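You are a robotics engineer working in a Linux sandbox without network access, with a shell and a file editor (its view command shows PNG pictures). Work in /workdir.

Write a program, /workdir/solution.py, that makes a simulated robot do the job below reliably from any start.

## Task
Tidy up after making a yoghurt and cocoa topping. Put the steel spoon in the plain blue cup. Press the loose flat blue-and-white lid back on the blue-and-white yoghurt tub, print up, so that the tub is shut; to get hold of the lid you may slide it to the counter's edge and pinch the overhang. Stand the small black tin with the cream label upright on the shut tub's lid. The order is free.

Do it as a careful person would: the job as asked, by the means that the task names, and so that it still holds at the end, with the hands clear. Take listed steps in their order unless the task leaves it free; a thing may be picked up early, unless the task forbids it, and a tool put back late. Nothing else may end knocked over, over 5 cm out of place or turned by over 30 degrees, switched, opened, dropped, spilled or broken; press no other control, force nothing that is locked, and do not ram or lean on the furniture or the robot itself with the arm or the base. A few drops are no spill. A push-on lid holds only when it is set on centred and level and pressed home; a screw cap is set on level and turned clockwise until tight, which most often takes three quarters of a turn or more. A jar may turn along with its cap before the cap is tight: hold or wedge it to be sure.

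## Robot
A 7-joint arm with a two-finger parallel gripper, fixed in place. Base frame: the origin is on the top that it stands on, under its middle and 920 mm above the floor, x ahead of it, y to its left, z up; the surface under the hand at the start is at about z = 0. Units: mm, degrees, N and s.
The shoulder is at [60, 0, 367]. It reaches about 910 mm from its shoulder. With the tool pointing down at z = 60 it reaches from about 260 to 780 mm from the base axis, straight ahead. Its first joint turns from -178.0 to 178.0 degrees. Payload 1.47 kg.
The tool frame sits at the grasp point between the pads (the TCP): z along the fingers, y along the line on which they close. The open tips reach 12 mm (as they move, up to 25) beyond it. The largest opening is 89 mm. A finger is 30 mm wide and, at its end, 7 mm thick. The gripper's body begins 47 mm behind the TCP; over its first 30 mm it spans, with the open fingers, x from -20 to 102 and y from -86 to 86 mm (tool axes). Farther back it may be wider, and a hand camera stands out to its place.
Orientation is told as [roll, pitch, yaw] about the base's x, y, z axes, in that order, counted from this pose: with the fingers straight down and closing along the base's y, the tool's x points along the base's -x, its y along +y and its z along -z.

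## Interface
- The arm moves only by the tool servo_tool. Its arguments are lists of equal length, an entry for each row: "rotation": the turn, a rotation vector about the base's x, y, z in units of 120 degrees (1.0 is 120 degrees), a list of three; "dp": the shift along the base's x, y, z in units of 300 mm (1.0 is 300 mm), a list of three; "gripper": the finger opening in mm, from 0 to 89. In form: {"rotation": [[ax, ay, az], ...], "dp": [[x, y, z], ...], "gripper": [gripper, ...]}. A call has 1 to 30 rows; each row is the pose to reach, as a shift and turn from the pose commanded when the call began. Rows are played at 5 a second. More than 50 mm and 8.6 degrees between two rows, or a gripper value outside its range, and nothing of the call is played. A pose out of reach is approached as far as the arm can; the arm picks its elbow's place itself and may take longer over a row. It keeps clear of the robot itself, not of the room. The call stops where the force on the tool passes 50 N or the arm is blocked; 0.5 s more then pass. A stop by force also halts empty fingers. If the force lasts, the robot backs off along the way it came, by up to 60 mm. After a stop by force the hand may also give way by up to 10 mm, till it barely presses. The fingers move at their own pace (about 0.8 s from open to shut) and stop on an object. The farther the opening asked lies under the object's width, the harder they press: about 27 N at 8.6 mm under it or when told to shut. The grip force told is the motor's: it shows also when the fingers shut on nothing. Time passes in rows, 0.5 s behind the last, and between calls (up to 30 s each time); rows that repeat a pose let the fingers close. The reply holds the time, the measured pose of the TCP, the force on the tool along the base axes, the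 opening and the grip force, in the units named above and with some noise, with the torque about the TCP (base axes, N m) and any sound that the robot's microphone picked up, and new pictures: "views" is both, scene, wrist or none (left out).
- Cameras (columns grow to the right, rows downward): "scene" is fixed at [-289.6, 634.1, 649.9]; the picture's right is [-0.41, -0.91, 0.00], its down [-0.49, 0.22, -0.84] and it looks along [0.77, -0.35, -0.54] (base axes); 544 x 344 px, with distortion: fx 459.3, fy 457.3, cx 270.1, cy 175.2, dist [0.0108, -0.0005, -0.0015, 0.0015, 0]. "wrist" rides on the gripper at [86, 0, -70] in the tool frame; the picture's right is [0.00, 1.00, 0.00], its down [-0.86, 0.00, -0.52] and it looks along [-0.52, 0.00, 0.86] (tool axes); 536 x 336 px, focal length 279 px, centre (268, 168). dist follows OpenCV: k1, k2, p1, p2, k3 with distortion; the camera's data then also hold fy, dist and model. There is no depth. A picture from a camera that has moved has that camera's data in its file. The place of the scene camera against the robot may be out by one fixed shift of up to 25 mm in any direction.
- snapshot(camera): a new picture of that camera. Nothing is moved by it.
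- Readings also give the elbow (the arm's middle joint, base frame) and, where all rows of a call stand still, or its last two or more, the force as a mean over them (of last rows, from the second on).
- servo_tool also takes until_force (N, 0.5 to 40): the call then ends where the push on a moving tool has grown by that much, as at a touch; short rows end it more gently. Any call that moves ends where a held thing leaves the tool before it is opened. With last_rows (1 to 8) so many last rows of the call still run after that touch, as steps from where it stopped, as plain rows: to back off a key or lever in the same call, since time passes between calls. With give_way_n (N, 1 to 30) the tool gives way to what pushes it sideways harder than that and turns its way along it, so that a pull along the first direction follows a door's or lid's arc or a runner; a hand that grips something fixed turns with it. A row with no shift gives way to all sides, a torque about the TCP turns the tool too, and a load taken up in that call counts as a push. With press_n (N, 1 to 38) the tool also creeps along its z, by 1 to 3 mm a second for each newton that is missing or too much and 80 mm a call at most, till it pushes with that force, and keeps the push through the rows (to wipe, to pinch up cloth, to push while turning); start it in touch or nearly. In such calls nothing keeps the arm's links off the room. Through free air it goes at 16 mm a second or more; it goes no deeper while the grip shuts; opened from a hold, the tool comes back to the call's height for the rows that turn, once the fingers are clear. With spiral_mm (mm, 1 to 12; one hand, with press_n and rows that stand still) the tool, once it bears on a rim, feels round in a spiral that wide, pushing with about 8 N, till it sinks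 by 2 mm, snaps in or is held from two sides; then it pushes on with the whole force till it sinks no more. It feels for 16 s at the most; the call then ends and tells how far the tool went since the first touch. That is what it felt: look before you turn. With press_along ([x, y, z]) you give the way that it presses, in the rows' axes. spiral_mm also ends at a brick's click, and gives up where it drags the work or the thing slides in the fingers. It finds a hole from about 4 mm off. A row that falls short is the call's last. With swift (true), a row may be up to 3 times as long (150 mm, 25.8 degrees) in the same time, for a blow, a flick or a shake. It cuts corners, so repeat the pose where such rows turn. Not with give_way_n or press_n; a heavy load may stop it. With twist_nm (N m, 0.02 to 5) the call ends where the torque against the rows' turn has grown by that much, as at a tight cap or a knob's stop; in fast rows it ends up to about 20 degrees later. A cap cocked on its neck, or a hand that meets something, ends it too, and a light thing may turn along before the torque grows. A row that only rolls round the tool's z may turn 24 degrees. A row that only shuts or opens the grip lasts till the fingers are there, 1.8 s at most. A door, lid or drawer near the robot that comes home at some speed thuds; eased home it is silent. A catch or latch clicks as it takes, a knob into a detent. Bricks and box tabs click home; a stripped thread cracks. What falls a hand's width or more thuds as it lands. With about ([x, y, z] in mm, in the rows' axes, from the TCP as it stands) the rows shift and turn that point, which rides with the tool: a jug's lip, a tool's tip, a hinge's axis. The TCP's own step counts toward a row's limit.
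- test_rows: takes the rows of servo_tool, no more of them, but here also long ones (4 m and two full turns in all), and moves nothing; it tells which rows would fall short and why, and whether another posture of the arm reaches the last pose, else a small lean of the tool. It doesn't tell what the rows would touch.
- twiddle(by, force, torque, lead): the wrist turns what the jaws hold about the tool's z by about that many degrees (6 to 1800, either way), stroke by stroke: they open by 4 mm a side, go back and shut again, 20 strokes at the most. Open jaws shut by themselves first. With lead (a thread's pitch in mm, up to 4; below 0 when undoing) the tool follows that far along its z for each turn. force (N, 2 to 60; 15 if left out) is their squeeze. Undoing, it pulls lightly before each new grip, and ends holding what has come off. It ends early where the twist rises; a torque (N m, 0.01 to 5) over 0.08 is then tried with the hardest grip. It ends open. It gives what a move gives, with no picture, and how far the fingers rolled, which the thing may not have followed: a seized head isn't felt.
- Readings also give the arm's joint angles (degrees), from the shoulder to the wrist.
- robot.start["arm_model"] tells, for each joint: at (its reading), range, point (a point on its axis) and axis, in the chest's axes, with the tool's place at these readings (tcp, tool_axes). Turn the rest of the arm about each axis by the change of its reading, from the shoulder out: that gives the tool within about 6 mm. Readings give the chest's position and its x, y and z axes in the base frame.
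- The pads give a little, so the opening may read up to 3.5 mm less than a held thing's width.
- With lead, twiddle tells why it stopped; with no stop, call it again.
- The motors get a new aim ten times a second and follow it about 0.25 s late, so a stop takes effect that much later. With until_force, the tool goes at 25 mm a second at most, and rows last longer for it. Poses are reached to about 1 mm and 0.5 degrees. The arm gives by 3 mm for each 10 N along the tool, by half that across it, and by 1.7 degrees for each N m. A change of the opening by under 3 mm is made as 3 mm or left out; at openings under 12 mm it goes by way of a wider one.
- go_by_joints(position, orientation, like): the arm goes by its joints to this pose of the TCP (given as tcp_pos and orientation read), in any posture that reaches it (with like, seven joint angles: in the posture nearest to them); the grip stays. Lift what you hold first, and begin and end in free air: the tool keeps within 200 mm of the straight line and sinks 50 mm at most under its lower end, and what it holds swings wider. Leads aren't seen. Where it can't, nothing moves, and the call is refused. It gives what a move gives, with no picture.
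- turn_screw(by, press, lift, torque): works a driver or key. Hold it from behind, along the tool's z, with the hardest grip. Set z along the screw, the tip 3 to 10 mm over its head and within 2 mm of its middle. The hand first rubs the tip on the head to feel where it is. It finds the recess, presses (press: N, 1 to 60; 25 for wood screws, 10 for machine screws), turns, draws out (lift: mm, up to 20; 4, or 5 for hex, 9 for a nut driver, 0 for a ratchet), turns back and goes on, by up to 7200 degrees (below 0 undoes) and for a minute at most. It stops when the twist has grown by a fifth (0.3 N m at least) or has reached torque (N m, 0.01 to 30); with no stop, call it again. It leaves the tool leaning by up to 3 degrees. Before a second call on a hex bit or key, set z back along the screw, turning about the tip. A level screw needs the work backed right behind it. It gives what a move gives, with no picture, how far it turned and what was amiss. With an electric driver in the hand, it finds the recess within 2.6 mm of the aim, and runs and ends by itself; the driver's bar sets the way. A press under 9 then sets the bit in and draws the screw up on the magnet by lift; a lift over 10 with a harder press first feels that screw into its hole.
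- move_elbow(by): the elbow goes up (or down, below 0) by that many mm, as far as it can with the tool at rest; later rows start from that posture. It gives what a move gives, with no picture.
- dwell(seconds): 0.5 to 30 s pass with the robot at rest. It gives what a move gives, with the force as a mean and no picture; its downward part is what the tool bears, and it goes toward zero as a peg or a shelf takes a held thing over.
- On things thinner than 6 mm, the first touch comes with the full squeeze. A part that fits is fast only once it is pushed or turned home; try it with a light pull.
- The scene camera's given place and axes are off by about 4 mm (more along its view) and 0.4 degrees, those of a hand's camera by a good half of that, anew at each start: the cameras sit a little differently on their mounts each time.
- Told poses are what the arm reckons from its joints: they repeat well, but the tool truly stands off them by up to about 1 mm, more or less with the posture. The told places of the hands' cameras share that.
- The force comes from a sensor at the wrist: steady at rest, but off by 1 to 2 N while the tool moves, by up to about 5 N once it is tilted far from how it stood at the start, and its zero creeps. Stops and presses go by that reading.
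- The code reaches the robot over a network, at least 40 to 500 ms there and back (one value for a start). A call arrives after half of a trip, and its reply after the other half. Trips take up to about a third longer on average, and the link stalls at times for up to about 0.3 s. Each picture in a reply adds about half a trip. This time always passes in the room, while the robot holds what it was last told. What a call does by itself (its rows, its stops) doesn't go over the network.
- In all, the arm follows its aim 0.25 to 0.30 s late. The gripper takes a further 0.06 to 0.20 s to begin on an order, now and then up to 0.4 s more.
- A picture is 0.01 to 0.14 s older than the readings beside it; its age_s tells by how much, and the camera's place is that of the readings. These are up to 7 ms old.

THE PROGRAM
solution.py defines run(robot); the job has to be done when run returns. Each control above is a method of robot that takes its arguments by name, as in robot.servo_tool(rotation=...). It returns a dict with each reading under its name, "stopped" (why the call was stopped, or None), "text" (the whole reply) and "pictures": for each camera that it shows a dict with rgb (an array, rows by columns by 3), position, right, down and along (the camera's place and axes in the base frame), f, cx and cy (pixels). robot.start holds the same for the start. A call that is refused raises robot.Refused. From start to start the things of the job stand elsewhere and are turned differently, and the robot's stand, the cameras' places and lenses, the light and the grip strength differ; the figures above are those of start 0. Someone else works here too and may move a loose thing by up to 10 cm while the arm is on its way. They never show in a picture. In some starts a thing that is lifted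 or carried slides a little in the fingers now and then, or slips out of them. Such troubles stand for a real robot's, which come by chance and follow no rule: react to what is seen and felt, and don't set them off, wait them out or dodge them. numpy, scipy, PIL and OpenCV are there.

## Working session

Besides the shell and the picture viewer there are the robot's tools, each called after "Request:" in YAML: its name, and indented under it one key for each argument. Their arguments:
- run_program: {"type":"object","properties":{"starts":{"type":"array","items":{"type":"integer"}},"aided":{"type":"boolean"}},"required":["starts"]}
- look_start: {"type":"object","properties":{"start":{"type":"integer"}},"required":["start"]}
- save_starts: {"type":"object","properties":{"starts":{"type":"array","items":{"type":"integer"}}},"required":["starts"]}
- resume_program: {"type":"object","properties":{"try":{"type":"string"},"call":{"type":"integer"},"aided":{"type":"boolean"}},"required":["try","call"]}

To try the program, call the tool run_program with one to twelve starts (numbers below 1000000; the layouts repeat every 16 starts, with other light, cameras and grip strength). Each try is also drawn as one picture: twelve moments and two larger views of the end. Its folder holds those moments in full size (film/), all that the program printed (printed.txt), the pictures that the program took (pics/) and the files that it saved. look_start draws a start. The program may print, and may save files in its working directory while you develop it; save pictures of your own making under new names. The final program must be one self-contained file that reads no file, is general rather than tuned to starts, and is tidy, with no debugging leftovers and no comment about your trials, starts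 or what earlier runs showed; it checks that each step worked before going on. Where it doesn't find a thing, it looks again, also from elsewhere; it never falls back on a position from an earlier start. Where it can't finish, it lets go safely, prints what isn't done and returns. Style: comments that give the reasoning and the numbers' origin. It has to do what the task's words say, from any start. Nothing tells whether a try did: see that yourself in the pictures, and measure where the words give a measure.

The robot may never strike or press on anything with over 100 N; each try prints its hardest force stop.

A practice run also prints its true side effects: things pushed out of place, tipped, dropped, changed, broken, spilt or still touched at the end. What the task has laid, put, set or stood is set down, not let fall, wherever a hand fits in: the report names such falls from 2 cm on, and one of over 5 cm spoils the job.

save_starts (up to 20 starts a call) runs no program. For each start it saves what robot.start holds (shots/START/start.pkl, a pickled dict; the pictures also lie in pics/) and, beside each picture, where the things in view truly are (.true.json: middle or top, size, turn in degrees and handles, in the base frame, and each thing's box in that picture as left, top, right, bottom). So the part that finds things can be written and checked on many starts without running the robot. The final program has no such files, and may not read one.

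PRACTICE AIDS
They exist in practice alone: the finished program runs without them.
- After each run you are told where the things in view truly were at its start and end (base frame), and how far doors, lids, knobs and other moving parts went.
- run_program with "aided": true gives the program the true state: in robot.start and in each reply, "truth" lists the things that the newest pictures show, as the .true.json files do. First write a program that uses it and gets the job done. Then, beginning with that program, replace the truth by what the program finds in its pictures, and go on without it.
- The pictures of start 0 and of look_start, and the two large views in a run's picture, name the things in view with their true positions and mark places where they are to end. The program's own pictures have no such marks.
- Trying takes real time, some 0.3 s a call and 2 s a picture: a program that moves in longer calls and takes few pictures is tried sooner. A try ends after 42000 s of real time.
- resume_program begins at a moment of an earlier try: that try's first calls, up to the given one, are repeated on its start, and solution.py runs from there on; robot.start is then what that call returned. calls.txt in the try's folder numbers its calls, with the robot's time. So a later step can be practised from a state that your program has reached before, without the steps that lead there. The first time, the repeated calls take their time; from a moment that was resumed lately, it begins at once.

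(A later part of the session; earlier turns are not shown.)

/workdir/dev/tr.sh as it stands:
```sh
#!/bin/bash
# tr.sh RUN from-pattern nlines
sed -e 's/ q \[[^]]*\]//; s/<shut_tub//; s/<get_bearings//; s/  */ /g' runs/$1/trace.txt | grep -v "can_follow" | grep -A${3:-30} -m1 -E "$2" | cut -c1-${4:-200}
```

```bash
cd /workdir && dev/tr.sh 033_start33 "plans pinch" 34 210; echo; dev/tr.sh 033_start37 "plans pinch" 34 210
```

```text
 plans pinch the lid [(17.8, [-0.0, -1.0, 50.0]), (17.8, [-0.0, 1.0, 50.0]), (17.9, [-0.0, -1.0, 0.0]), (17.9, [-0.0, 1.0, 0.0])] [ 100. 47. -6. 102. -83. 90. -122.] cam [ 1.44 -0.35 -1.89 0.08 -0.21 0.16]
52 jump<cover_tub t 112.2 [168.8, 530.8, 310.0] F [0.0, 0.0, 0.3] w 88.8 
53 grip<cover_tub t 114.1 [169.7, 531.3, 310.0] F [-0.2, -0.1, 0.4] w 40.0 
55 move<visit<cover_tub t 116.4 [169.2, 530.3, 124.5] F [0.0, -0.2, 0.4] w 40.0 
56 glance<cover_tub PIC 19 
 seen lid [272.6 530.8 9.5] 1.00 err [-0.4 -1.2]
57 move<visit<cover_tub t 118.5 [170.0, 531.2, 5.3] F [-0.3, 0.0, 0.4] w 40.0 
58 feel<creep<cover_tub t 122.1 [209.5, 531.0, 4.5] F [0.0, 0.2, 0.5] w 40.0 
59 grip<take<cover_tub t 123.8 [209.5, 531.2, 4.6] F [-0.4, -0.1, 0.1] w 9.6 
60 move<visit<cover_tub t 125.0 [209.6, 530.1, 21.6] F [-0.3, 0.1, 0.3] w 9.6 [lid [273 531 22] tilt 0 yaw -85.0]
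61 move<visit<cover_tub t 126.7 [259.0, 531.5, 70.9] F [-0.5, 0.1, 0.0] w 9.6 [lid [323 532 72] tilt 1 yaw -85.0]
62 move<visit<cover_tub t 129.4 [259.1, 530.8, 215.0] F [0.0, 0.2, 0.4] w 9.6 [lid [323 531 215] tilt 1 yaw -85.0]
63 cover_tub PIC 20 
 hold [-3.5 0.5 66.7] 0.5 ('err', array([ 2.8, 3.1, -0.4]))
65 move<visit<carry<cover_tub t 131.4 [303.5, 514.2, 215.1] F [-0.3, 0.3, 0.0] w 9.6 [lid [367 510 215] tilt 0 yaw -89.0]
66 move<visit<cover_tub t 133.5 [404.5, 505.6, 185.2] F [-0.1, 0.2, 0.3] w 9.6 [lid [468 502 186] tilt 0 yaw -89.0]
67 cover_tub PIC 21 
 hold [-4.3 -0. 66.7] 0.0 ('err', array([ 3.4, 2.7, -0.7]))
 seen tub [469.5 503.5 109. ] 1.00 err [-0.5 -1.5]
68 move<visit<cover_tub t 135.2 [406.0, 504.9, 148.1] F [0.0, -0.3, 0.8] w 9.6 [lid [469 501 139] tilt 8 yaw -89.0]
69 cover_tub PIC 22 
 hold [-2.9 0.4 65.6] 0.5 ('err', array([ 1.8, 1.6, -0.9]))
 seen tub [469.6 503.9 109. ] 1.00 err [-0.4 -1.1]
70 move<visit<cover_tub t 136.5 [408.8, 505.8, 147.1] F [0.3, 0.2, 0.2] w 9.6 [lid [472 501 139] tilt 7 yaw -90.0]
71 feel<creep<cover_tub t 138.6 [408.0, 505.4, 126.4] F [0.2, 0.1, 0.5] w 9.6 [lid [471 501 119] tilt 7 yaw -90.0]
72 move<cover_tub t 139.9 [405.5, 506.5, 127.9] F [-0.7, 0.0, 0.9] w 9.6 [lid [468 502 120] tilt 7 yaw -90.0]
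73 move<cover_tub t 141.1 [405.7, 505.9, 128.8] F [0.3, 0.0, 0.3] w 13.7 [lid [469 502 119] tilt 7 yaw -89.0]
 seen lid [469.6 503.9 113. ] 1.00 err [0.6 1.9]
74 grip<let_go<cover_tub t 142.2 [405.5, 506.0, 128.6] F [0.0, -0.2, 0.2] w 13.7 
75 move<leave<let_go<cover_tub t 144.4 [377.4, 508.1, 129.8] F [-0.2, -0.1, 0.0] w 13.7 [lid [463 502 113] tilt 8 yaw -90.0]
76 move<leave<let_go<cover_tub t 145.5 [360.8, 509.1, 169.2] F [0.2, -0.5, 0.1] w 13.7 
77 move<leave<let_go<cover_tub t 147.2 [345.4, 510.7, 310.0] F [0.3, 0.2, 0.0] w 13.7 
78 jump<view<find t 150.5 [463.5, 466.7, 315.0] F [0.0, 0.0, -0.2] w 13.7 
79 grip<view<find t 152.4 [463.5, 466.7, 315.1] F [-0.2, -0.1, -0.5] w 88.8 
80 view<find PIC 23 

 plans pinch the lid [(18.1, [-0.0, 1.0, 0.0]), (18.1, [-0.0, 1.0, 50.0]), (18.6, [-0.0, -1.0, 0.0]), (18.7, [-0.0, -1.0, 50.0])] [103. 49. -2. 98. -80. 95. 57.] cam [-2.61 -0.37 4.53 -0.16 -0.18 0.01]
52 jump<cover_tub t 125.5 [171.5, 539.4, 309.7] F [-0.2, -0.4, -1.0] w 88.7 
53 grip<cover_tub t 127.4 [171.0, 539.5, 309.7] F [0.2, -0.2, -0.9] w 39.7 
55 move<visit<cover_tub t 130.1 [170.7, 539.5, 125.2] F [-0.1, -0.2, -0.7] w 39.7 
56 glance<cover_tub PIC 19 
 seen lid [275.6 539.1 9.5] 1.00 err [ 2.6 -0.9]
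57 move<visit<cover_tub t 132.8 [171.2, 539.9, 4.7] F [0.0, -0.3, -0.7] w 39.7 
58 feel<creep<cover_tub t 136.6 [211.0, 538.7, 4.0] F [0.1, -0.5, -0.7] w 39.7 
59 grip<take<cover_tub t 138.3 [211.0, 538.7, 4.3] F [0.2, -0.4, 0.2] w 9.9 [lid [274 540 6] tilt 3 yaw -90.0]
60 move<visit<cover_tub t 139.8 [210.8, 540.1, 22.4] F [0.0, -0.3, -0.7] w 9.6 [lid [273 541 23] tilt 2 yaw -90.0]
61 move<visit<cover_tub t 141.5 [210.3, 538.7, 70.1] F [-0.1, -0.2, -0.8] w 9.6 [lid [273 540 71] tilt 2 yaw -90.0]
62 move<visit<cover_tub t 144.4 [210.8, 539.5, 214.9] F [0.1, -0.2, -0.7] w 9.6 [lid [273 541 215] tilt 2 yaw -90.0]
63 cover_tub PIC 20 
 hold [ 4. -0. 52.7] 0.0 ('err', array([-9.5, 2.4, -0.2]))
65 move<visit<carry<cover_tub t 147.8 [298.0, 639.4, 215.3] F [0.2, -0.3, -0.9] w 9.6 [lid [356 663 213] tilt 2 yaw -69.0]
66 move<visit<cover_tub t 150.3 [392.1, 674.7, 184.4] F [0.1, -0.1, -0.8] w 9.6 [lid [450 699 182] tilt 2 yaw -69.0]
67 cover_tub PIC 21 
 hold [ 0.2 -1.7 63.3] 2.0 ('err', array([ 1.2, -1.8, 0.7]))
 seen tub [440.5 696.8 109. ] 1.00 err [ 2.5 -1.2]
68 move<visit<cover_tub t 152.5 [384.0, 675.9, 146.4] F [0.3, -0.2, -0.7] w 9.6 [lid [442 699 138] tilt 8 yaw -69.0]
69 cover_tub PIC 22 
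 hold [-0.1 -1.3 63.6] 1.5 ('err', array([ 1.1, -1. , 0.7]))
 seen tub [442.3 696.9 109. ] 1.00 err [ 4.3 -1.1]
70 move<visit<cover_tub t 154.3 [387.2, 676.0, 146.4] F [0.0, 0.1, -0.6] w 9.6 [lid [444 700 136] tilt 9 yaw -69.0]
71 feel<creep<cover_tub t 156.6 [386.2, 676.3, 130.2] F [-1.1, -2.0, 3.9] w 9.6 [lid [444 700 121] tilt 8 yaw -69.0]
72 move<cover_tub t 158.5 [386.1, 676.2, 130.0] F [0.7, -0.7, 6.9] w 9.6 
73 move<cover_tub t 160.4 [384.8, 675.7, 129.1] F [0.8, 0.6, 6.9] w 14.5 [dairy tub [438 698 55] tilt 1 yaw 127.0] [lid [442 699 118] tilt 13 yaw -69.0]
 seen lid [442.3 696.9 113. ] 1.00 err [ 0.3 -2.1]
74 grip<let_go<cover_tub t 161.7 [384.8, 675.7, 129.1] F [0.8, 0.6, 7.1] w 14.5 
75 move<leave<let_go<cover_tub t 164.2 [355.8, 663.5, 122.6] F [0.0, -0.5, 2.2] w 13.3 [dairy tub [421 691 62] tilt 18 yaw 126.0] [lid [413 687 123] tilt 4 yaw -69.0]
76 move<leave<let_go<cover_tub t 165.6 [341.9, 658.8, 167.9] F [0.5, -0.2, -0.8] w 13.6 [dairy tub [438 698 55] tilt 0 yaw 128.0] [lid [563 677 57] tilt 94 yaw -91.0]
77 move<leave<let_go<cover_tub t 167.5 [327.7, 653.6, 309.5] F [0.0, -0.1, -0.7] w 13.6 [lid [607 667 5] tilt 180 yaw -105.0]
78 jump<view<find t 170.7 [424.5, 664.4, 315.7] F [0.0, 0.3, -0.4] w 13.6 
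79 grip<view<find t 172.8 [424.3, 664.2, 315.5] F [-0.1, 0.2, -0.5] w 88.7 
80 view<find PIC 23 
```

```bash
cd /workdir; ls; wc -l src/*.py dev/*; ls runs | tail -20; cat build.sh
```

```text
__pycache__
build.sh
dev
mont.py
pics
runs
shots
solution.py
src
start0
  228 src/1_core.py
  451 src/2_vision.py
  150 src/3_plan.py
  132 src/4_routes.py
  455 src/5_job.py
   55 dev/base0.py
   17 dev/cam.py
   16 dev/data.py
   19 dev/ev1.py
   18 dev/ev2.py
   20 dev/ev3.py
   19 dev/ev4.py
   14 dev/ev5.py
   16 dev/hand.py
   29 dev/kin0.py
   33 dev/layouts.py
   29 dev/lib.py
   11 dev/showlog.py
    8 dev/sub.py
    8 dev/t1.py
   23 dev/t2.py
    3 dev/tr.sh
   53 dev/trace.py
 1807 total
028_start25
028_start26
028_start27
028_start28
028_start29
028_start30
028_start31
029_start0
030_start32
030_start33
030_start34
030_start35
031_start33
032_start0
033_start33
033_start35
033_start36
033_start37
033_start38
033_start39
#!/bin/bash
cd /workdir; cat src/[1-9]*.py > solution.py; [ "$1" = dev ] && cat dev/trace.py >> solution.py; python -m py_compile solution.py && wc -l solution.py
```

```bash
cd /workdir; cat src/1_core.py
```

```text
"""Shut the yoghurt tub, stand the cocoa tin on it and put the spoon in the blue cup.

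Things are found by fitting their shapes to pictures of the wrist camera. Every step looks, picks
one of many routes by reach and clearance, looks again from close by, acts and checks the result.
Lengths are in mm, angles in degrees and forces in N, in the base frame unless said otherwise.
"""
from collections import namedtuple

import cv2
import numpy as np
from scipy import ndimage, signal
from scipy.optimize import least_squares
from scipy.spatial.transform import Rotation

# Sizes of the things, as measured on them.
LID_R, LID_H, SKIRT_R, LABEL_R, LABEL_SUNK = 49.0, 9.5, 47.4, 33.3, 2.2
TUB_R, TUB_H, SHUT_H = 45.0, 109.0, 113.0
CUP_R, CUP_INNER_R, CUP_H, CUP_FLOOR = 46.0, 43.5, 85.0, 8.0
TIN_R, CAP_R, CAP_H, KNOB_R, KNOB_H = 35.0, 37.0, 88.0, 13.0, 115.0
SPOON_L, SPOON_H, BOWL_R, BOWL_Z, HANDLE_W, HANDLE_Z = 172.0, 15.0, 19.0, 9.0, 9.0, 6.0

OPEN = 89.0
FINGER_W = 30.0
CAMERA_AT = np.array([86.0, 0.0, -70.0])   # in the tool frame, from the robot's description
CAMERA_LEAN = 31.0                         # its view against the fingers: asin(0.52)
TRAVEL_Z = 310.0    # clears the tallest things (240) although a joint move may sink by 50
UP = np.array([0.0, 0.0, 1.0])


class Trouble(Exception):
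    """A step did not go as meant. It may be tried again."""


# ------------------------------------------------------------------------------------ geometry

def unit(v):
    return v / np.linalg.norm(v)


def heading(az):
    a = np.radians(az)
    return np.stack([np.cos(a), np.sin(a), np.zeros_like(a)], -1)


def azimuth(v):
    return np.degrees(np.arctan2(v[1], v[0]))


def at(p, z):
    """The point at height z over or under p."""
    return np.array([p[0], p[1], z], float)


def apart(a, b):
    """Distance as seen from above."""
    return np.hypot(a[0] - b[0], a[1] - b[1])


def leaning(az, tilt):
    """Tool axes: the fingers lean from straight down towards az, with the camera on that side."""
    s, c = np.sin(np.radians(tilt)), np.cos(np.radians(tilt))
    x, z = c * heading(az) + s * UP, s * heading(az) - c * UP
    return np.column_stack([x, np.cross(z, x), z])


def lying(az, side, dip=0.0):
    """Tool axes: one finger over the other, pointing to az; camera to the left (1) or right (-1)."""
    x, z = heading(az + 90 * side), leaning(az, 90 - dip)[:, 2]
    return np.column_stack([x, np.cross(z, x), z])


def tip_reach(opening):
    """How far the finger tips stand out beyond the TCP: they swing on links as they close."""
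    return np.interp(opening, [0, 20, 45, 70, 89], [25.1, 26.4, 24.4, 19.6, 13.2])


def blend(a, b, share):
    """The pose at this share of the way from pose a to pose b. Works on stacks of poses too."""
    turn = Rotation.from_matrix(b[1] @ np.swapaxes(a[1], -1, -2)).as_rotvec()
    return a[0] + share * (b[0] - a[0]), Rotation.from_rotvec(share * turn).as_matrix() @ a[1]


def angle_between(Ra, Rb):
    return np.degrees(Rotation.from_matrix(Rb @ np.swapaxes(Ra, -1, -2)).magnitude())


# ----------------------------------------------------------------------------------------- arm

class Arm:
    """The robot's calls, in terms of poses (position, tool axes) in the base frame."""
    DOWN = np.diag([-1.0, 1.0, -1.0])   # the tool axes at orientation [0, 0, 0]

    def __init__(self, robot):
        self.robot = robot
        self.note(robot.start)
        self.opening = min(self.width, OPEN)
        self.camera_error = np.zeros(6)

    def note(self, reply):
        self.reply = reply
        self.p = np.array(reply["tcp_pos"], float)
        self.R = Rotation.from_euler("xyz", reply["orientation"], degrees=True).as_matrix() @ self.DOWN
        self.q = np.radians(reply["joint angles"])
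        self.width = reply["gripper_width"]
        self.force = np.array(reply["ft_force"], float)

    def rows(self, poses):
        turns = [Rotation.from_matrix(R @ self.R.T).as_rotvec(degrees=True) for _, R in poses]
        return dict(rotation=[(turn / 120).tolist() for turn in turns],
                    dp=[((p - self.p) / 300).tolist() for p, _ in poses],
                    gripper=[float(self.opening)] * len(poses))

    def play(self, poses, **guards):
        """Plays one row for each pose. True if a guard (until_force) ended it at a touch."""
        for first in range(0, len(poses), 30):
            self.note(self.robot.servo_tool(**self.rows(poses[first:first + 30]), **guards))
            why = self.reply["stopped"]
            if why and "until_force" in guards and "force on the tool changed" in why:
                return True
            if why:
                raise Trouble(why)
            if any(key.startswith("out of reach") for key in self.reply):
                raise Trouble("a pose was out of reach")
        return False

    def move(self, p=None, R=None, step=30.0, **guards):
        """A straight move in rows of `step` mm and 5 degrees on average, eased at both ends.

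        Easing makes the middle rows pi/2 times as long, which stays under 50 mm and 8.6 degrees.
        """
        here = self.p, self.R
        goal = self.p if p is None else p, self.R if R is None else R
        count = int(max(np.linalg.norm(goal[0] - self.p) / step, angle_between(self.R, goal[1]) / 5)) + 1
        shares = (1 - np.cos(np.pi * np.arange(1, count + 1) / count)) / 2
        return self.play([blend(here, goal, share) for share in shares], **guards)

    def feel(self, p, force, step=2.0):
        """Goes towards p at an even pace till the tool touches something. True if it did."""
        count = int(np.linalg.norm(p - self.p) / step) + 1
        line = np.linspace(self.p, p, count + 1)[1:]
        return self.play([(point, self.R) for point in line], until_force=force)

    def grip(self, opening):
        self.opening = opening
        self.play([(self.p, self.R)] * 2)

    def can_follow(self, stops):
        """The robot's own word on whether it reaches these poses one after the other."""
        return "would fall short" not in self.robot.test_rows(**self.rows([(s.p, s.R) for s in stops]))

    def jump(self, p, R, q):
        """Goes by joints to a pose in free air, in the posture q. False if the robot refuses."""
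        orientation = Rotation.from_matrix(R @ self.DOWN).as_euler("xyz", degrees=True)
        try:
            self.note(self.robot.go_by_joints(position=p.tolist(), orientation=orientation.tolist(),
                                              like=np.degrees(q).tolist()))
        except self.robot.Refused:
            return False
        if self.reply["stopped"]:
            raise Trouble(self.reply["stopped"])
        return True

    def picture(self, camera="wrist"):
        picture = Picture(self.robot.snapshot(camera=camera)["pictures"][camera])
        return picture.correct(self.camera_error) if camera == "wrist" else picture

    def clear_picture(self):
        """A picture of the wrist camera, with the fingers blanked out."""
        picture, balls = self.picture(), np.array(finger_balls(self.width))
        for finger in (balls[0::2], balls[1::2]):
            hidden = picture.cover(self.p + finger[:, :3] @ self.R.T, finger[:, 3] + 1.5)
            picture.grey[hidden] = picture.blue[hidden] = np.nan
        return picture


class Kinematics:
    """Poses from joint angles and back, for many postures at once, from the robot's arm model."""
    LEVER = 200.0   # mm of position error that weigh as much as a radian

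    def __init__(self, start):
        model = start["arm_model"]
        chest, origin = np.array(start["chest axes"], float).T, np.array(start["chest position"])
        self.zero, self.limits = np.radians(model["at"]), np.radians(model["range"])
        self.points = np.array(model["point"]) @ chest.T + origin
        self.axes = np.array([unit(chest @ axis) for axis in model["axis"]])
        self.tcp = chest @ model["tcp"] + origin
        self.tool = Rotation.from_matrix(chest @ np.array(model["tool_axes"]).T).as_matrix()
        self.cross = np.array([np.cross(np.eye(3), axis) for axis in self.axes])
        self.shoulder = self.points[1]

    def forward(self, q):
        """TCP, tool axes, and a point on each joint's axis with that axis."""
        R, shift = np.tile(np.eye(3), (len(q), 1, 1)), np.zeros((len(q), 3))
        points, axes = np.empty((2, len(q), 7, 3))
        for i, K in enumerate(self.cross):
            points[:, i], axes[:, i] = R @ self.points[i] + shift, R @ self.axes[i]
            turn = (q[:, i] - self.zero[i])[:, None, None]
            R = R @ (np.eye(3) + np.sin(turn) * K + (1 - np.cos(turn)) * (K @ K))
            shift = points[:, i] - R @ self.points[i]
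        return R @ self.tcp + shift, R @ self.tool, points, axes

    def solve(self, q, p, R, steps, raise_elbow=0):
        """Damped least squares from q. Gives the angles, the miss in mm and the arm's agility."""
        for step in range(steps):
            tcp, tool, points, axes = self.forward(q)
            twist = np.cross(tool, R, axis=1).sum(2) / 2
            error = np.hstack([(p - tcp) / self.LEVER, twist])
            J = np.concatenate([np.cross(axes, tcp[:, None] - points) / self.LEVER, axes], 2)
            JJ = J.transpose(0, 2, 1) @ J
            wish = np.zeros_like(q)     # the third joint at zero puts the elbow on top
            wish[:, 2] = -0.5 * q[:, 2] * (step < raise_elbow)
            rest = error - (wish[:, None] @ J)[:, 0]
            change = wish + (J @ np.linalg.solve(JJ + 0.003 * np.eye(6), rest[..., None]))[..., 0]
            change /= np.maximum(1, np.abs(change).max(1, keepdims=True) / 0.4)
            q = np.clip(q + change, *self.limits.T)
        miss = self.LEVER * (np.linalg.norm(error, axis=1) + np.linalg.norm(tool - R, axis=(1, 2)) / 2)
        return q, miss, np.sqrt(np.abs(np.linalg.eigvalsh(JJ)[:, 0]))

    def guesses(self, p):
        """Postures to solve from: elbow up and facing p, with the wrist in its various ways."""
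        wrists = np.radians([(j5, j6, j7) for j5, j6 in ((0, 60), (-90, 70), (90, 70), (0, -40))
                             for j7 in (-110, 0, 110)])
        q = np.zeros((len(p), len(wrists), 7))
        q[..., 0] = np.arctan2(p[:, 1] - self.shoulder[1], p[:, 0] - self.shoulder[0])[:, None]
        q[..., 1], q[..., 3], q[..., 4:] = np.radians(25), np.radians(100), wrists
        return q
```

```bash
cd /workdir; cat src/2_vision.py
```

```text
# -------------------------------------------------------------------------------------- seeing

class Picture:
    """A picture with its camera. `grey` is brightness; `blue` is above 0 for blue, below for brown."""

    def __init__(self, data):
        self.told = np.array(data["position"], float), np.array([data["right"], data["down"], data["along"]], float)
        self.eye, self.axes = self.told
        self.focal = np.array([data["f"], data.get("fy", data["f"])], float)
        self.centre = np.array([data["cx"], data["cy"]], float)
        rgb = np.asarray(data["rgb"], np.float32) / 255
        if "dist" in data:
            lens = np.diag([*self.focal, 1.0])
            lens[:2, 2] = self.centre
            rgb = cv2.undistort(rgb, lens, np.array(data["dist"], float))
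        # Most of what is bright here is white, so the brightest tenth shows the colour cast.
        cast = np.median(rgb[rgb.min(2) >= np.percentile(rgb.min(2), 90)], 0) + 0.01
        red, _, blue = np.moveaxis(cv2.GaussianBlur(rgb, (0, 0), 0.6) * cast.mean() / cast, 2, 0)
        self.grey, self.blue = rgb.mean(2), (blue - red) / (blue + red + 0.15)

    def correct(self, error):
        """Allows for the camera's error on its mount: a shift and a turn in its own axes."""
        eye, axes = self.told
        self.eye, self.axes = eye + error[:3] @ axes, Rotation.from_rotvec(error[3:], degrees=True).as_matrix() @ axes
        return self

    def pixels(self, X):
        local = (X - self.eye) @ self.axes.T
        return self.centre + self.focal * local[..., :2] / np.maximum(local[..., 2:], 1e-3)

    def on_level(self, pixels, z):
        """Where the rays through these pixels come down to the height z."""
        rays = (pixels - self.centre) / self.focal @ self.axes[:2] + self.axes[2]
        return self.eye + rays * (z - self.eye[2]) / np.minimum(rays[..., 2:], -1e-3)

    def read(self, channel, X):
        """The channel's values at the points X; NaN outside the picture and behind the fingers."""
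        u, v = np.moveaxis(self.pixels(X), -1, 0)
        return ndimage.map_coordinates(channel, [v, u], order=1, cval=np.nan)

    def cover(self, centres, radii):
        """The pixels within the convex outline of these balls."""
        rims = centres[:, None] + np.asarray(radii)[:, None, None] * (AROUND @ self.axes)
        outline = np.clip(self.pixels(rims.reshape(-1, 3)), -3000, 3000).astype(np.int32)
        return cv2.fillConvexPoly(np.zeros(self.grey.shape, np.uint8), cv2.convexHull(outline), 1) > 0

    def grain(self, X):
        """The size of a pixel at X."""
        return (X - self.eye) @ self.axes[2] / self.focal[0]

    def slant(self, X):
        return np.degrees(np.arctan2(apart(X, self.eye), self.eye[2] - X[2]))


AROUND = heading(np.arange(0, 360, 15.0))


def ramp(value, low, high):
    return np.clip((value - low) / (high - low), 0, 1)


def contrast(a, b):
    """How much brighter a is than b, whatever the exposure."""
    return (a - b) / (a + b + 0.1)


def share(evidence, least=0.5):
    """Mean of the evidence that is in view. Less than the share `least` in view counts as against."""
    return np.nansum(evidence, -1) / np.maximum(np.isfinite(evidence).sum(-1), least * evidence.shape[-1])


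def ring(picture, channel, centres, radius, drop=0.0):
    """Values round level circles. The side that faces the camera is taken `drop` lower."""
    X = centres[:, None] + np.reshape(radius, (-1, 1, 1)) * AROUND
    X[..., 2] -= drop * (((picture.eye - X) * AROUND).sum(-1) > 0)
    return picture.read(channel, X)


def skyline(picture, centres, radius, directions=AROUND):
    """1 where a rim stands against the background, NaN where the wall under it shows instead."""
    towards = (picture.eye - centres) @ directions.T - radius
    return np.where(towards < 0.1 * (picture.eye[2] - centres[:, 2:]), 1.0, np.nan)


def lid_look(picture, c):
    """A white label within a blue ring that ends at the lid's edge."""
    label, band, beyond = (ring(picture, picture.blue, c, r, drop) for r, drop in ((28, 0), (40, 0), (55, LID_H)))
    lit = contrast(ring(picture, picture.grey, c, 28), ring(picture, picture.grey, c, 40))
    return share(ramp(band - label, 0.02, 0.1) * ramp(lit, 0, 0.05), 0.7) * ramp(share(ramp(band - beyond, 0, 0.08)), 0.3, 0.7)


def vessel_look(picture, c, radius):
    """How well a white opening of this radius shows, and how much of its rim is blue."""
    margin, sky = np.maximum(2 * picture.grain(c), 2.5), skyline(picture, c, radius)
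    inner, outer = (ring(picture, picture.grey, c, radius + way * margin) for way in (-1, 1))
    edge = share(ramp(contrast(inner, outer), 0.05, 0.25) * sky, 0.45)
    hollow = ring(picture, picture.grey, c, 0.75 * radius)
    filled = share(ramp(contrast(hollow, np.nanmedian(outer, 1)[:, None]), -0.1, 0.1))
    rim = np.fmax.reduce([ring(picture, picture.blue, c, radius + way * margin) for way in (-1, -0.5, 0, 0.5, 1)])
    inside = ring(picture, picture.blue, c, radius - 2.5 * margin)
    return edge * filled * (share(ramp(inside, 0.05, 0.15)) < 0.2), share(ramp(rim - inside, 0.06, 0.12) * sky, 0.4)


def tub_look(picture, c):
    white, blue_rim = vessel_look(picture, c, TUB_R)
    return white * (1 - ramp(blue_rim, 0.25, 0.6))


def cup_look(picture, c):
    white, blue_rim = vessel_look(picture, c, CUP_INNER_R)
    return white * ramp(blue_rim, 0.25, 0.6)


def tin_look(picture, c):
    """The brown knob on the black cap."""
    knob, round_it = (ring(picture, picture.blue, c, r, 8) for r in (0.6 * KNOB_R, 1.4 * KNOB_R))
    lit = np.nanmedian(ring(picture, picture.grey, c, 0.5 * KNOB_R), 1)[:, None]
    cap = ring(picture, picture.grey, c - (KNOB_H - CAP_H) * UP, 0.8 * CAP_R)
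    return share(ramp(round_it - knob, 0.04, 0.18) * ramp(-knob, 0.08, 0.16), 0.8) * share(ramp(contrast(lit, cap), -0.05, 0.12))


def best_places(picture, look, z, near=None, within=np.inf, count=4):
    """The places at height z where a look fits best, as (score, place); every other pixel is tried."""
    v, u = np.mgrid[0:picture.grey.shape[0]:2, 0:picture.grey.shape[1]:2]
    places = picture.on_level(np.stack([u, v], -1), z)
    tried = ~(picture.grey[v, u] < 0.12) & (np.linalg.norm(places - picture.eye, axis=-1) < 1800)
    if near is not None:
        tried &= np.linalg.norm((places - near)[..., :2], axis=-1) < within
    scores = np.zeros(u.shape)
    scores[tried] = look(picture, places[tried])
    scores = ndimage.gaussian_filter(scores, 0.4)
    peaks = (scores == ndimage.maximum_filter(scores, 9)) & (scores > 0.15)
    return sorted(zip(scores[peaks], places[peaks]), key=lambda peak: -peak[0])[:count]


def steepest_fall(picture, channel, starts, ways, reach):
    """How far along each way, within +-reach, the channel falls fastest. NaN where it does not."""
    steps = np.linspace(-reach, reach, 33)
    values = picture.read(channel, starts[:, None] + steps[:, None] * ways[..., None, :])
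    fall = -ndimage.gaussian_filter1d(values, 2.0, order=1, mode="nearest")
    fall = np.where(np.isfinite(fall).all(1, keepdims=True), fall, 0)
    peak = fall.max(1, keepdims=True)
    weight = np.maximum(fall - 0.6 * peak, 0) * (np.abs(steps - steps[fall.argmax(1), None]) < reach / 2)
    clear = (peak[:, 0] > max(0.25 * np.percentile(peak, 75), 0.002)) & (fall[:, [0, -1]].max(1) < 0.7 * peak[:, 0])
    return np.where(clear, weight @ steps / (weight.sum(1) + 1e-12), np.nan)


def fit_circle(picture, channel, centre, radius, drop=0.0, only_skyline=False):
    """Fits a level circle to where the channel falls outwards: its centre, radius and support.

    The radius is free where the edge shows all round; else it is held to the one given.
    """
    ways = heading(np.arange(0, 360, 4.0))
    size = radius
    for reach in (5, 3.5, 3.5):
        grain = picture.grain(centre)
        X = centre + size * ways
        X[:, 2] -= drop * (((picture.eye - X) * ways).sum(1) > 0)
        found = steepest_fall(picture, channel, X, ways, reach * grain)
        if only_skyline:
            found *= skyline(picture, centre[None], radius, ways)[0]
        seen = np.isfinite(found)
        if seen.sum() < 20:
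            return centre, size, 0.0
        points = (X + found[:, None] * ways)[seen, :2]
        hold = 0.1 if np.linalg.norm(ways[seen].mean(0)) < 0.35 else 1.0
        fit = least_squares(lambda c: np.append(np.linalg.norm(points - c[:2], axis=1) - c[2], [hold * (c[2] - radius)] * 20),
                            [*centre[:2], size], loss="soft_l1", f_scale=0.3 * grain)
        centre, size = at(fit.x, centre[2]), fit.x[2]
    return centre, size, (np.abs(fit.fun[:len(points)]) < grain).sum() / len(ways)


def tangent_normals(picture, centre, axis, radius):
    """The outward directions of the two sides at which the camera's rays graze a round body."""
    ahead = np.cross(axis, np.cross(centre - picture.eye, axis))
    sine = radius / np.linalg.norm(ahead)
    return [side * np.sqrt(1 - sine ** 2) * np.cross(axis, unit(ahead)) - sine * unit(ahead) for side in (1, -1)]


def slopes(picture, channel, starts, way):
    """The channel's rise per mm along a way, from each start, at the steps of SCAN."""
    values = picture.read(channel, starts[:, None] + SCAN[:, None] * way)
    return ndimage.gaussian_filter1d(values, 2.0, order=1, mode="nearest") / (SCAN[1] - SCAN[0])


def peak_at(change, least, outermost=False):
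    """The step of SCAN at which a change peaks; NaN if it stays under `least`."""
    change = np.nan_to_num(change)
    peaks = signal.find_peaks(change, height=max(0.4 * change.max(), least), prominence=0.2 * change.max())[0]
    if not len(peaks):
        return np.nan
    peak = peaks[-1] if outermost else peaks[change[peaks].argmax()]
    return np.average(SCAN, weights=np.maximum(change - 0.6 * change[peak], 0) * (np.abs(SCAN - SCAN[peak]) < 1))


SCAN = np.arange(-9, 9.1, 0.25)


Sighting = namedtuple("Sighting", "score p way", defaults=(None,))


def see_lid(picture, levels=(LID_H, SHUT_H), **where):
    """The lid on the counter or on the tub: its label has the right size at one height only."""
    for z in levels:
        for score, p in best_places(picture, lid_look, z - LABEL_SUNK, **where):
            p, radius, support = fit_circle(picture, picture.grey, p, LABEL_R)
            yield Sighting(score * ramp(support, 0.2, 0.5) * (1 - ramp(abs(radius / LABEL_R - 1), 0.06, 0.12)), at(p, z))


def see_vessel(picture, look, z, radius, where):
    for score, p in best_places(picture, look, z, **where):
        p, size, support = fit_circle(picture, picture.grey, p, radius, only_skyline=True)
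        yield Sighting(score * ramp(support, 0.15, 0.45) * (1 - ramp(abs(size / radius - 1), 0.05, 0.09)), p)


def see_tub(picture, **where):
    return see_vessel(picture, tub_look, TUB_H, TUB_R, where)


def see_cup(picture, **where):
    return see_vessel(picture, cup_look, CUP_H, CUP_INNER_R, where)


def see_tin(picture, levels=(KNOB_H, SHUT_H + KNOB_H), **where):
    for z in levels:
        for score, p in best_places(picture, tin_look, z, **where):
            p, radius, support = fit_circle(picture, -picture.blue * picture.grey, p, KNOB_R, drop=6)
            yield Sighting(score * ramp(support, 0.2, 0.5) * (1 - ramp(abs(radius / KNOB_R - 1), 0.15, 0.25)), p)


def see_tub_from_side(picture, tub):
    """The tub's place from its outline, if that shows within 9 mm of where it should; else None.

    A side is the outermost line along which the colour changes: print, and things behind the
    tub, change it only here and there. The wall tapers from a radius of 45 to 36 at the foot.
    """
    depths = np.arange(8.0, 60, 2)
    for _ in range(2):
        normals, found = tangent_normals(picture, tub, UP, TUB_R - 3), []
        for normal in normals:
            line = tub + TUB_R * normal - depths[:, None] * (UP + 0.082 * normal)
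            change = np.hypot(slopes(picture, np.sqrt(picture.grey), line, normal), slopes(picture, picture.blue, line, normal) / 2)
            found.append(peak_at(np.nanmedian(change, 0), 0.025, outermost=True))
        if np.isnan(found).any():
            return None
        tub = tub + np.linalg.solve([*normals, UP], [*found, 0])
    return tub


Hold = namedtuple("Hold", "middle droop")     # of the pinched lid: in the tool frame, and in degrees


def see_held_lid(picture, p, R, hold):
    """How the lid sits in the fingers, which the camera sees edge on; None if it does not show.

    Its far end is blue. Its near end lies black between the fingers and shows only before
    something bright; without it, the lid is taken to be pinched as deep as before.
    """
    droops = np.arange(-10, 25, 0.5)
    aheads = np.cos(np.radians(droops))[:, None] * R[:, 2] - np.sin(np.radians(droops))[:, None] * np.sign(R[2, 1]) * R[:, 1]
    axes, pivot = np.cross(aheads, R[:, 0]), tip_reach(LID_H) - PINCH_DEPTH
    middles = p + hold.middle[0] * R[:, 0] + pivot * R[:, 2] + (hold.middle[2] - pivot) * aheads
    across = (middles + 38 * R[:, 0] + 10 * aheads)[:, None] + np.arange(-6, 6.1)[:, None] * axes[:, None]
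    blue = np.nan_to_num(ramp(picture.read(picture.blue, across), 0.08, 0.25)).mean(1)
    if blue.max() < 0.6:
        return None
    k = int(round(np.average(np.arange(len(droops)), weights=np.maximum(blue - 0.7 * blue.max(), 0))))
    middle, axis = middles[k], axes[k]
    for _ in range(2):
        near, far = sorted(tangent_normals(picture, middle, axis, SKIRT_R), key=lambda normal: normal @ R[:, 0])
        skirt = middle + np.arange(-2, 2.1)[:, None] * axis
        far_end = peak_at(-slopes(picture, picture.blue, skirt + SKIRT_R * far, far).mean(0), 0.05)
        near_end = peak_at(slopes(picture, picture.grey, skirt + SKIRT_R * near, near).mean(0), 0.08)
        if np.isnan(far_end):
            return None
        second = (aheads[k], 0.0) if np.isnan(near_end) else (near, near_end)
        middle = middle + np.linalg.solve([far, second[0], axis], [far_end, second[1], 0])
    return Hold((middle - p) @ R, droops[k])


def ridge(left, middle, right):
    return ramp(contrast(middle, np.maximum(left, right)), 0.03, 0.2)


def bright_strips(picture, middle, half):
    """The middles and ways of the strips, as wide and long as the spoon's handle, that show best."""
    steps = np.arange(-half, half + 1, 2.0)
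    size, centre = len(steps), (len(steps) - 1) / 2
    plan = picture.read(picture.grey, middle + np.stack(np.broadcast_arrays(steps, steps[:, None], 0), -1))
    found = []
    for az in range(0, 180, 3):
        turn = cv2.getRotationMatrix2D((centre, centre), az, 1)
        turned = cv2.warpAffine(plan, turn, (size, size), borderValue=np.nan)
        strip = cv2.blur(np.nan_to_num(ridge(np.roll(turned, 4, 0), turned, np.roll(turned, -4, 0))), (61, 3))
        _, score, _, (u, v) = cv2.minMaxLoc(strip)
        found.append((score, middle + steps[u] * heading(az) + steps[v] * heading(az + 90), heading(az)))
    peaks = [b for a, b, c in zip(found[-1:] + found, found, found[1:] + found) if b[0] >= max(a[0], c[0], 0.3)]
    return [peak[1:] for peak in sorted(peaks, key=lambda peak: -peak[0])[:5]]


def see_spoon(picture, near=None, within=380.0):
    """The handle is a bright strip, with a free end and a bowl. Gives the bowl and the handle's way.

    The handle is looked for first, because the bowl mirrors the room and may hardly show.
    """
    middle = picture.on_level(picture.centre, HANDLE_Z) if near is None else at(near, HANDLE_Z)
    for p, way in bright_strips(picture, middle, within + SPOON_L):
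        line, across = p + np.arange(-60, 61, 4)[:, None] * way, np.cross(UP, way)
        left, right = (steepest_fall(picture, picture.grey, line + side * HANDLE_W / 2, side, 6) for side in (across, -across))
        good = np.abs(left + right) < 3
        if good.sum() < 12:
            continue
        middles = (line + (left - right)[:, None] / 2 * across)[good, :2].astype(np.float32)
        line = cv2.fitLine(middles, cv2.DIST_HUBER, 1, 0.01, 0.01)[:, 0]
        p, way = at(line[2:], HANDLE_Z), at(line[:2], 0)
        for way in (way, -way):
            bowls = p - np.arange(40, 140)[:, None] * way
            strip = bowls[:, None] + np.arange(BOWL_R + 3, SPOON_L - BOWL_R + 19, 2)[:, None] * way
            strip = ridge(*(picture.read(picture.grey, strip + side * HANDLE_W * across) for side in (-1, 0, 1)))
            handle, end = share(strip[:, :-10], 0.8), share(strip[:, -15:-10]) * (1 - share(strip[:, -8:]))
            inner, outer = (ring(picture, picture.grey, at(UP, BOWL_Z - HANDLE_Z) + bowls, BOWL_R + r) for r in (-4, 4))
            bowl = share(ramp(contrast(inner, outer), 0.03, 0.25), 0.8)
            scores = handle * (0.2 + 0.25 * end + 0.55 * ramp(bowl, 0.1, 0.8))
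            k = ndimage.gaussian_filter1d(scores, 1.5).argmax()
            if near is None or apart(bowls[k], near) < within:
                yield Sighting(scores[k], bowls[k], way)


def see_handle_in_cup(picture, cup):
    """The way in which the spoon's handle stands out over the cup's rim, or None.

    The handle differs from what shows on both sides of it by 0.3 or more; glare does by 0.05.
    """
    ways, out = heading(np.arange(360.0))[:, None], np.arange(4, 31, 2)[:, None]
    scores = []
    for slope in (1.2, 1.5, 1.9):       # it leans at 50 to 62 degrees
        line = cup + (CUP_R + out) * ways + slope * out * UP
        left, middle, right = (np.array([picture.read(channel, line + aside * np.cross(UP, ways))
                                         for channel in (np.sqrt(picture.grey), picture.blue / 2)]) for aside in (-7.5, 0, 7.5))
        stands_out = np.sqrt(np.maximum(((middle - left) * (middle - right)).sum(0), 0))
        scores.append(np.percentile(np.nan_to_num(stands_out), 35, axis=1))
    scores = np.max(scores, 0)
    return ways[scores.argmax(), 0] if scores.max() > 0.11 else None


def best(sightings, least=0.45):
    """The best of some sightings, or None if none is good."""
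    return max((s for s in sightings if s.score >= least), key=lambda s: s.score, default=None)


class Edge:
    """The counter's front edge, and the stretch of it along which open floor was seen."""

    def __init__(self, pictures, lid):
        # Coarse: of the lines near the lid, the one with most dark counter before bright floor.
        outward = heading(np.arange(0, 360, 2.0))[:, None, None]
        distance = np.arange(0, 260, 3.0)[:, None, None]
        X = at(lid, 0) + distance * outward + np.arange(-240, 241, 20)[:, None] * np.cross(UP, outward)
        votes = 0
        for picture in pictures:
            near, far = (contrast(*(picture.read(picture.grey, X + side * outward) for side in sides))
                         for sides in ((5, -5), (45, -25)))
            over_counter = ((X[:, :, :1] - picture.eye) * outward).sum(-1) > 20   # else the doors show
            votes = votes + np.nansum(ramp(near, 0.02, 0.2) * ramp(far, 0.02, 0.2) * over_counter, -1)
        i, j = np.unravel_index(votes.argmax(), votes.shape)
        self.point, self.inward = X[i, j, 12], -outward[i, 0, 0]
        if votes[i, j] < 5:
            raise Trouble("the counter's edge does not show")
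        pictures = [picture for picture in pictures if self.inside(picture.eye) > 20]
        for reach in (9, 5):
            line = self.point + np.arange(-300, 301, 6)[:, None] * self.along
            found = np.concatenate([line + steepest_fall(picture, picture.grey, line, self.inward, reach)[:, None] * self.inward
                                    for picture in pictures])
            found = found[np.isfinite(found[:, 0]), :2].astype(np.float32)
            fit = cv2.fitLine(found, cv2.DIST_L1, 0, 0.01, 0.01)[:, 0]
            normal = at((-fit[1], fit[0]), 0)
            self.inward = normal * np.sign(normal @ self.inward)
            self.point = self.point + ((at(fit[2:], 0) - self.point) @ self.inward) * self.inward
        # The aisle reaches as far along the edge as the floor shows beyond it.
        steps = np.arange(-700, 701, 10)
        X = self.point + steps[:, None, None] * self.along - np.arange(10, 70, 10)[:, None] * self.inward
        grey = np.fmax.reduce([np.median(picture.read(picture.grey, X), 1) for picture in pictures])
        self.floor_grey = np.nanpercentile(grey, 75)
        floor = grey > 0.55 * self.floor_grey
        runs = ndimage.label(ndimage.binary_closing(floor | np.isnan(grey), np.ones(7), border_value=1))[0]
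        self.span = steps[floor & (runs == np.bincount(runs[floor]).argmax())][[0, -1]]

    @property
    def along(self):
        return np.cross(UP, self.inward)

    def inside(self, X):
        return (X - self.point) @ self.inward

    def into_aisle(self, X):
        along = (X - self.point) @ self.along
        return np.minimum(-self.inside(X), np.minimum(along - self.span[0], self.span[1] - along))


class Clutter:
    """Where the wall and other bright things stand: wherever no picture sees the dark counter."""
    CELL, HEIGHT = 8.0, 220.0

    def __init__(self, edge):
        self.corner = edge.point + 320 * edge.inward - [600, 600, -12]
        self.X = self.corner + self.CELL * np.moveaxis(np.indices((151, 151, 3)), 0, -1)
        self.dark = 0.3 * edge.floor_grey
        self.free = edge.inside(self.X) < 100
        self.bright = np.zeros(self.free.shape, int)
        self.field = np.full(self.free.shape[:2], 500.0)

    def carve(self, picture, cylinders):
        """Adds a picture, less the parts of it that show these known cylinders."""
        grey = ndimage.grey_closing(np.nan_to_num(picture.grey), 5)    # wipes out print and grout
        grey[np.isnan(picture.grey)] = np.nan
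        for c, radius, top in cylinders:
            hoops = np.concatenate([at(c, z) + radius * AROUND for z in (0, top)])
            grey[picture.cover(hoops, [4.0] * len(hoops))] = np.nan
        values = picture.read(grey, self.X)
        self.free |= values < self.dark
        self.bright += values >= self.dark
        # Glare moves from picture to picture; the specks that it leaves are dropped.
        solid = ndimage.binary_opening((~self.free & (self.bright >= 2)).all(2), np.ones((4, 4)))
        if solid.any():
            self.field = self.CELL * (ndimage.distance_transform_edt(~solid) - ndimage.distance_transform_edt(solid) / 2 - 0.5)

    def gap(self, X):
        cells = np.moveaxis((X - self.corner)[..., :2] / self.CELL, -1, 0)
        return outside(ndimage.map_coordinates(self.field, cells, order=1, mode="nearest"), X[..., 2] - self.HEIGHT)


def camera_error(pictures, lids):
    """The wrist camera's error on its mount, from sightings of the lid; None if they disagree.

    The label must come out at one place and at its true size, give or take a common blur. The
    weights are the spreads that the robot's description gives: some 3 mm and 0.3 degrees.
    """
    seen = []
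    for picture, lid in zip(pictures, lids):
        label, radius, _ = fit_circle(picture, picture.grey, lid - LABEL_SUNK * UP, LABEL_R)
        seen.append([*picture.pixels(label), radius / picture.grain(label)])

    def misfit(x):
        label, blur = at(x[7:], LID_H - LABEL_SUNK), x[6]
        meant = [[*picture.correct(x[:6]).pixels(label), LABEL_R / picture.grain(label) + blur] for picture in pictures]
        return np.append(np.subtract(meant, seen) / [0.35, 0.35, 0.1], x[:7] / [3, 3, 5, 0.3, 0.3, 0.3, 0.5])

    fit = least_squares(misfit, [0, 0, 0, 0, 0, 0, 0, *lids[0][:2]])
    return fit.x[:6] if np.abs(fit.fun[:-7]).max() < 5 else None
```

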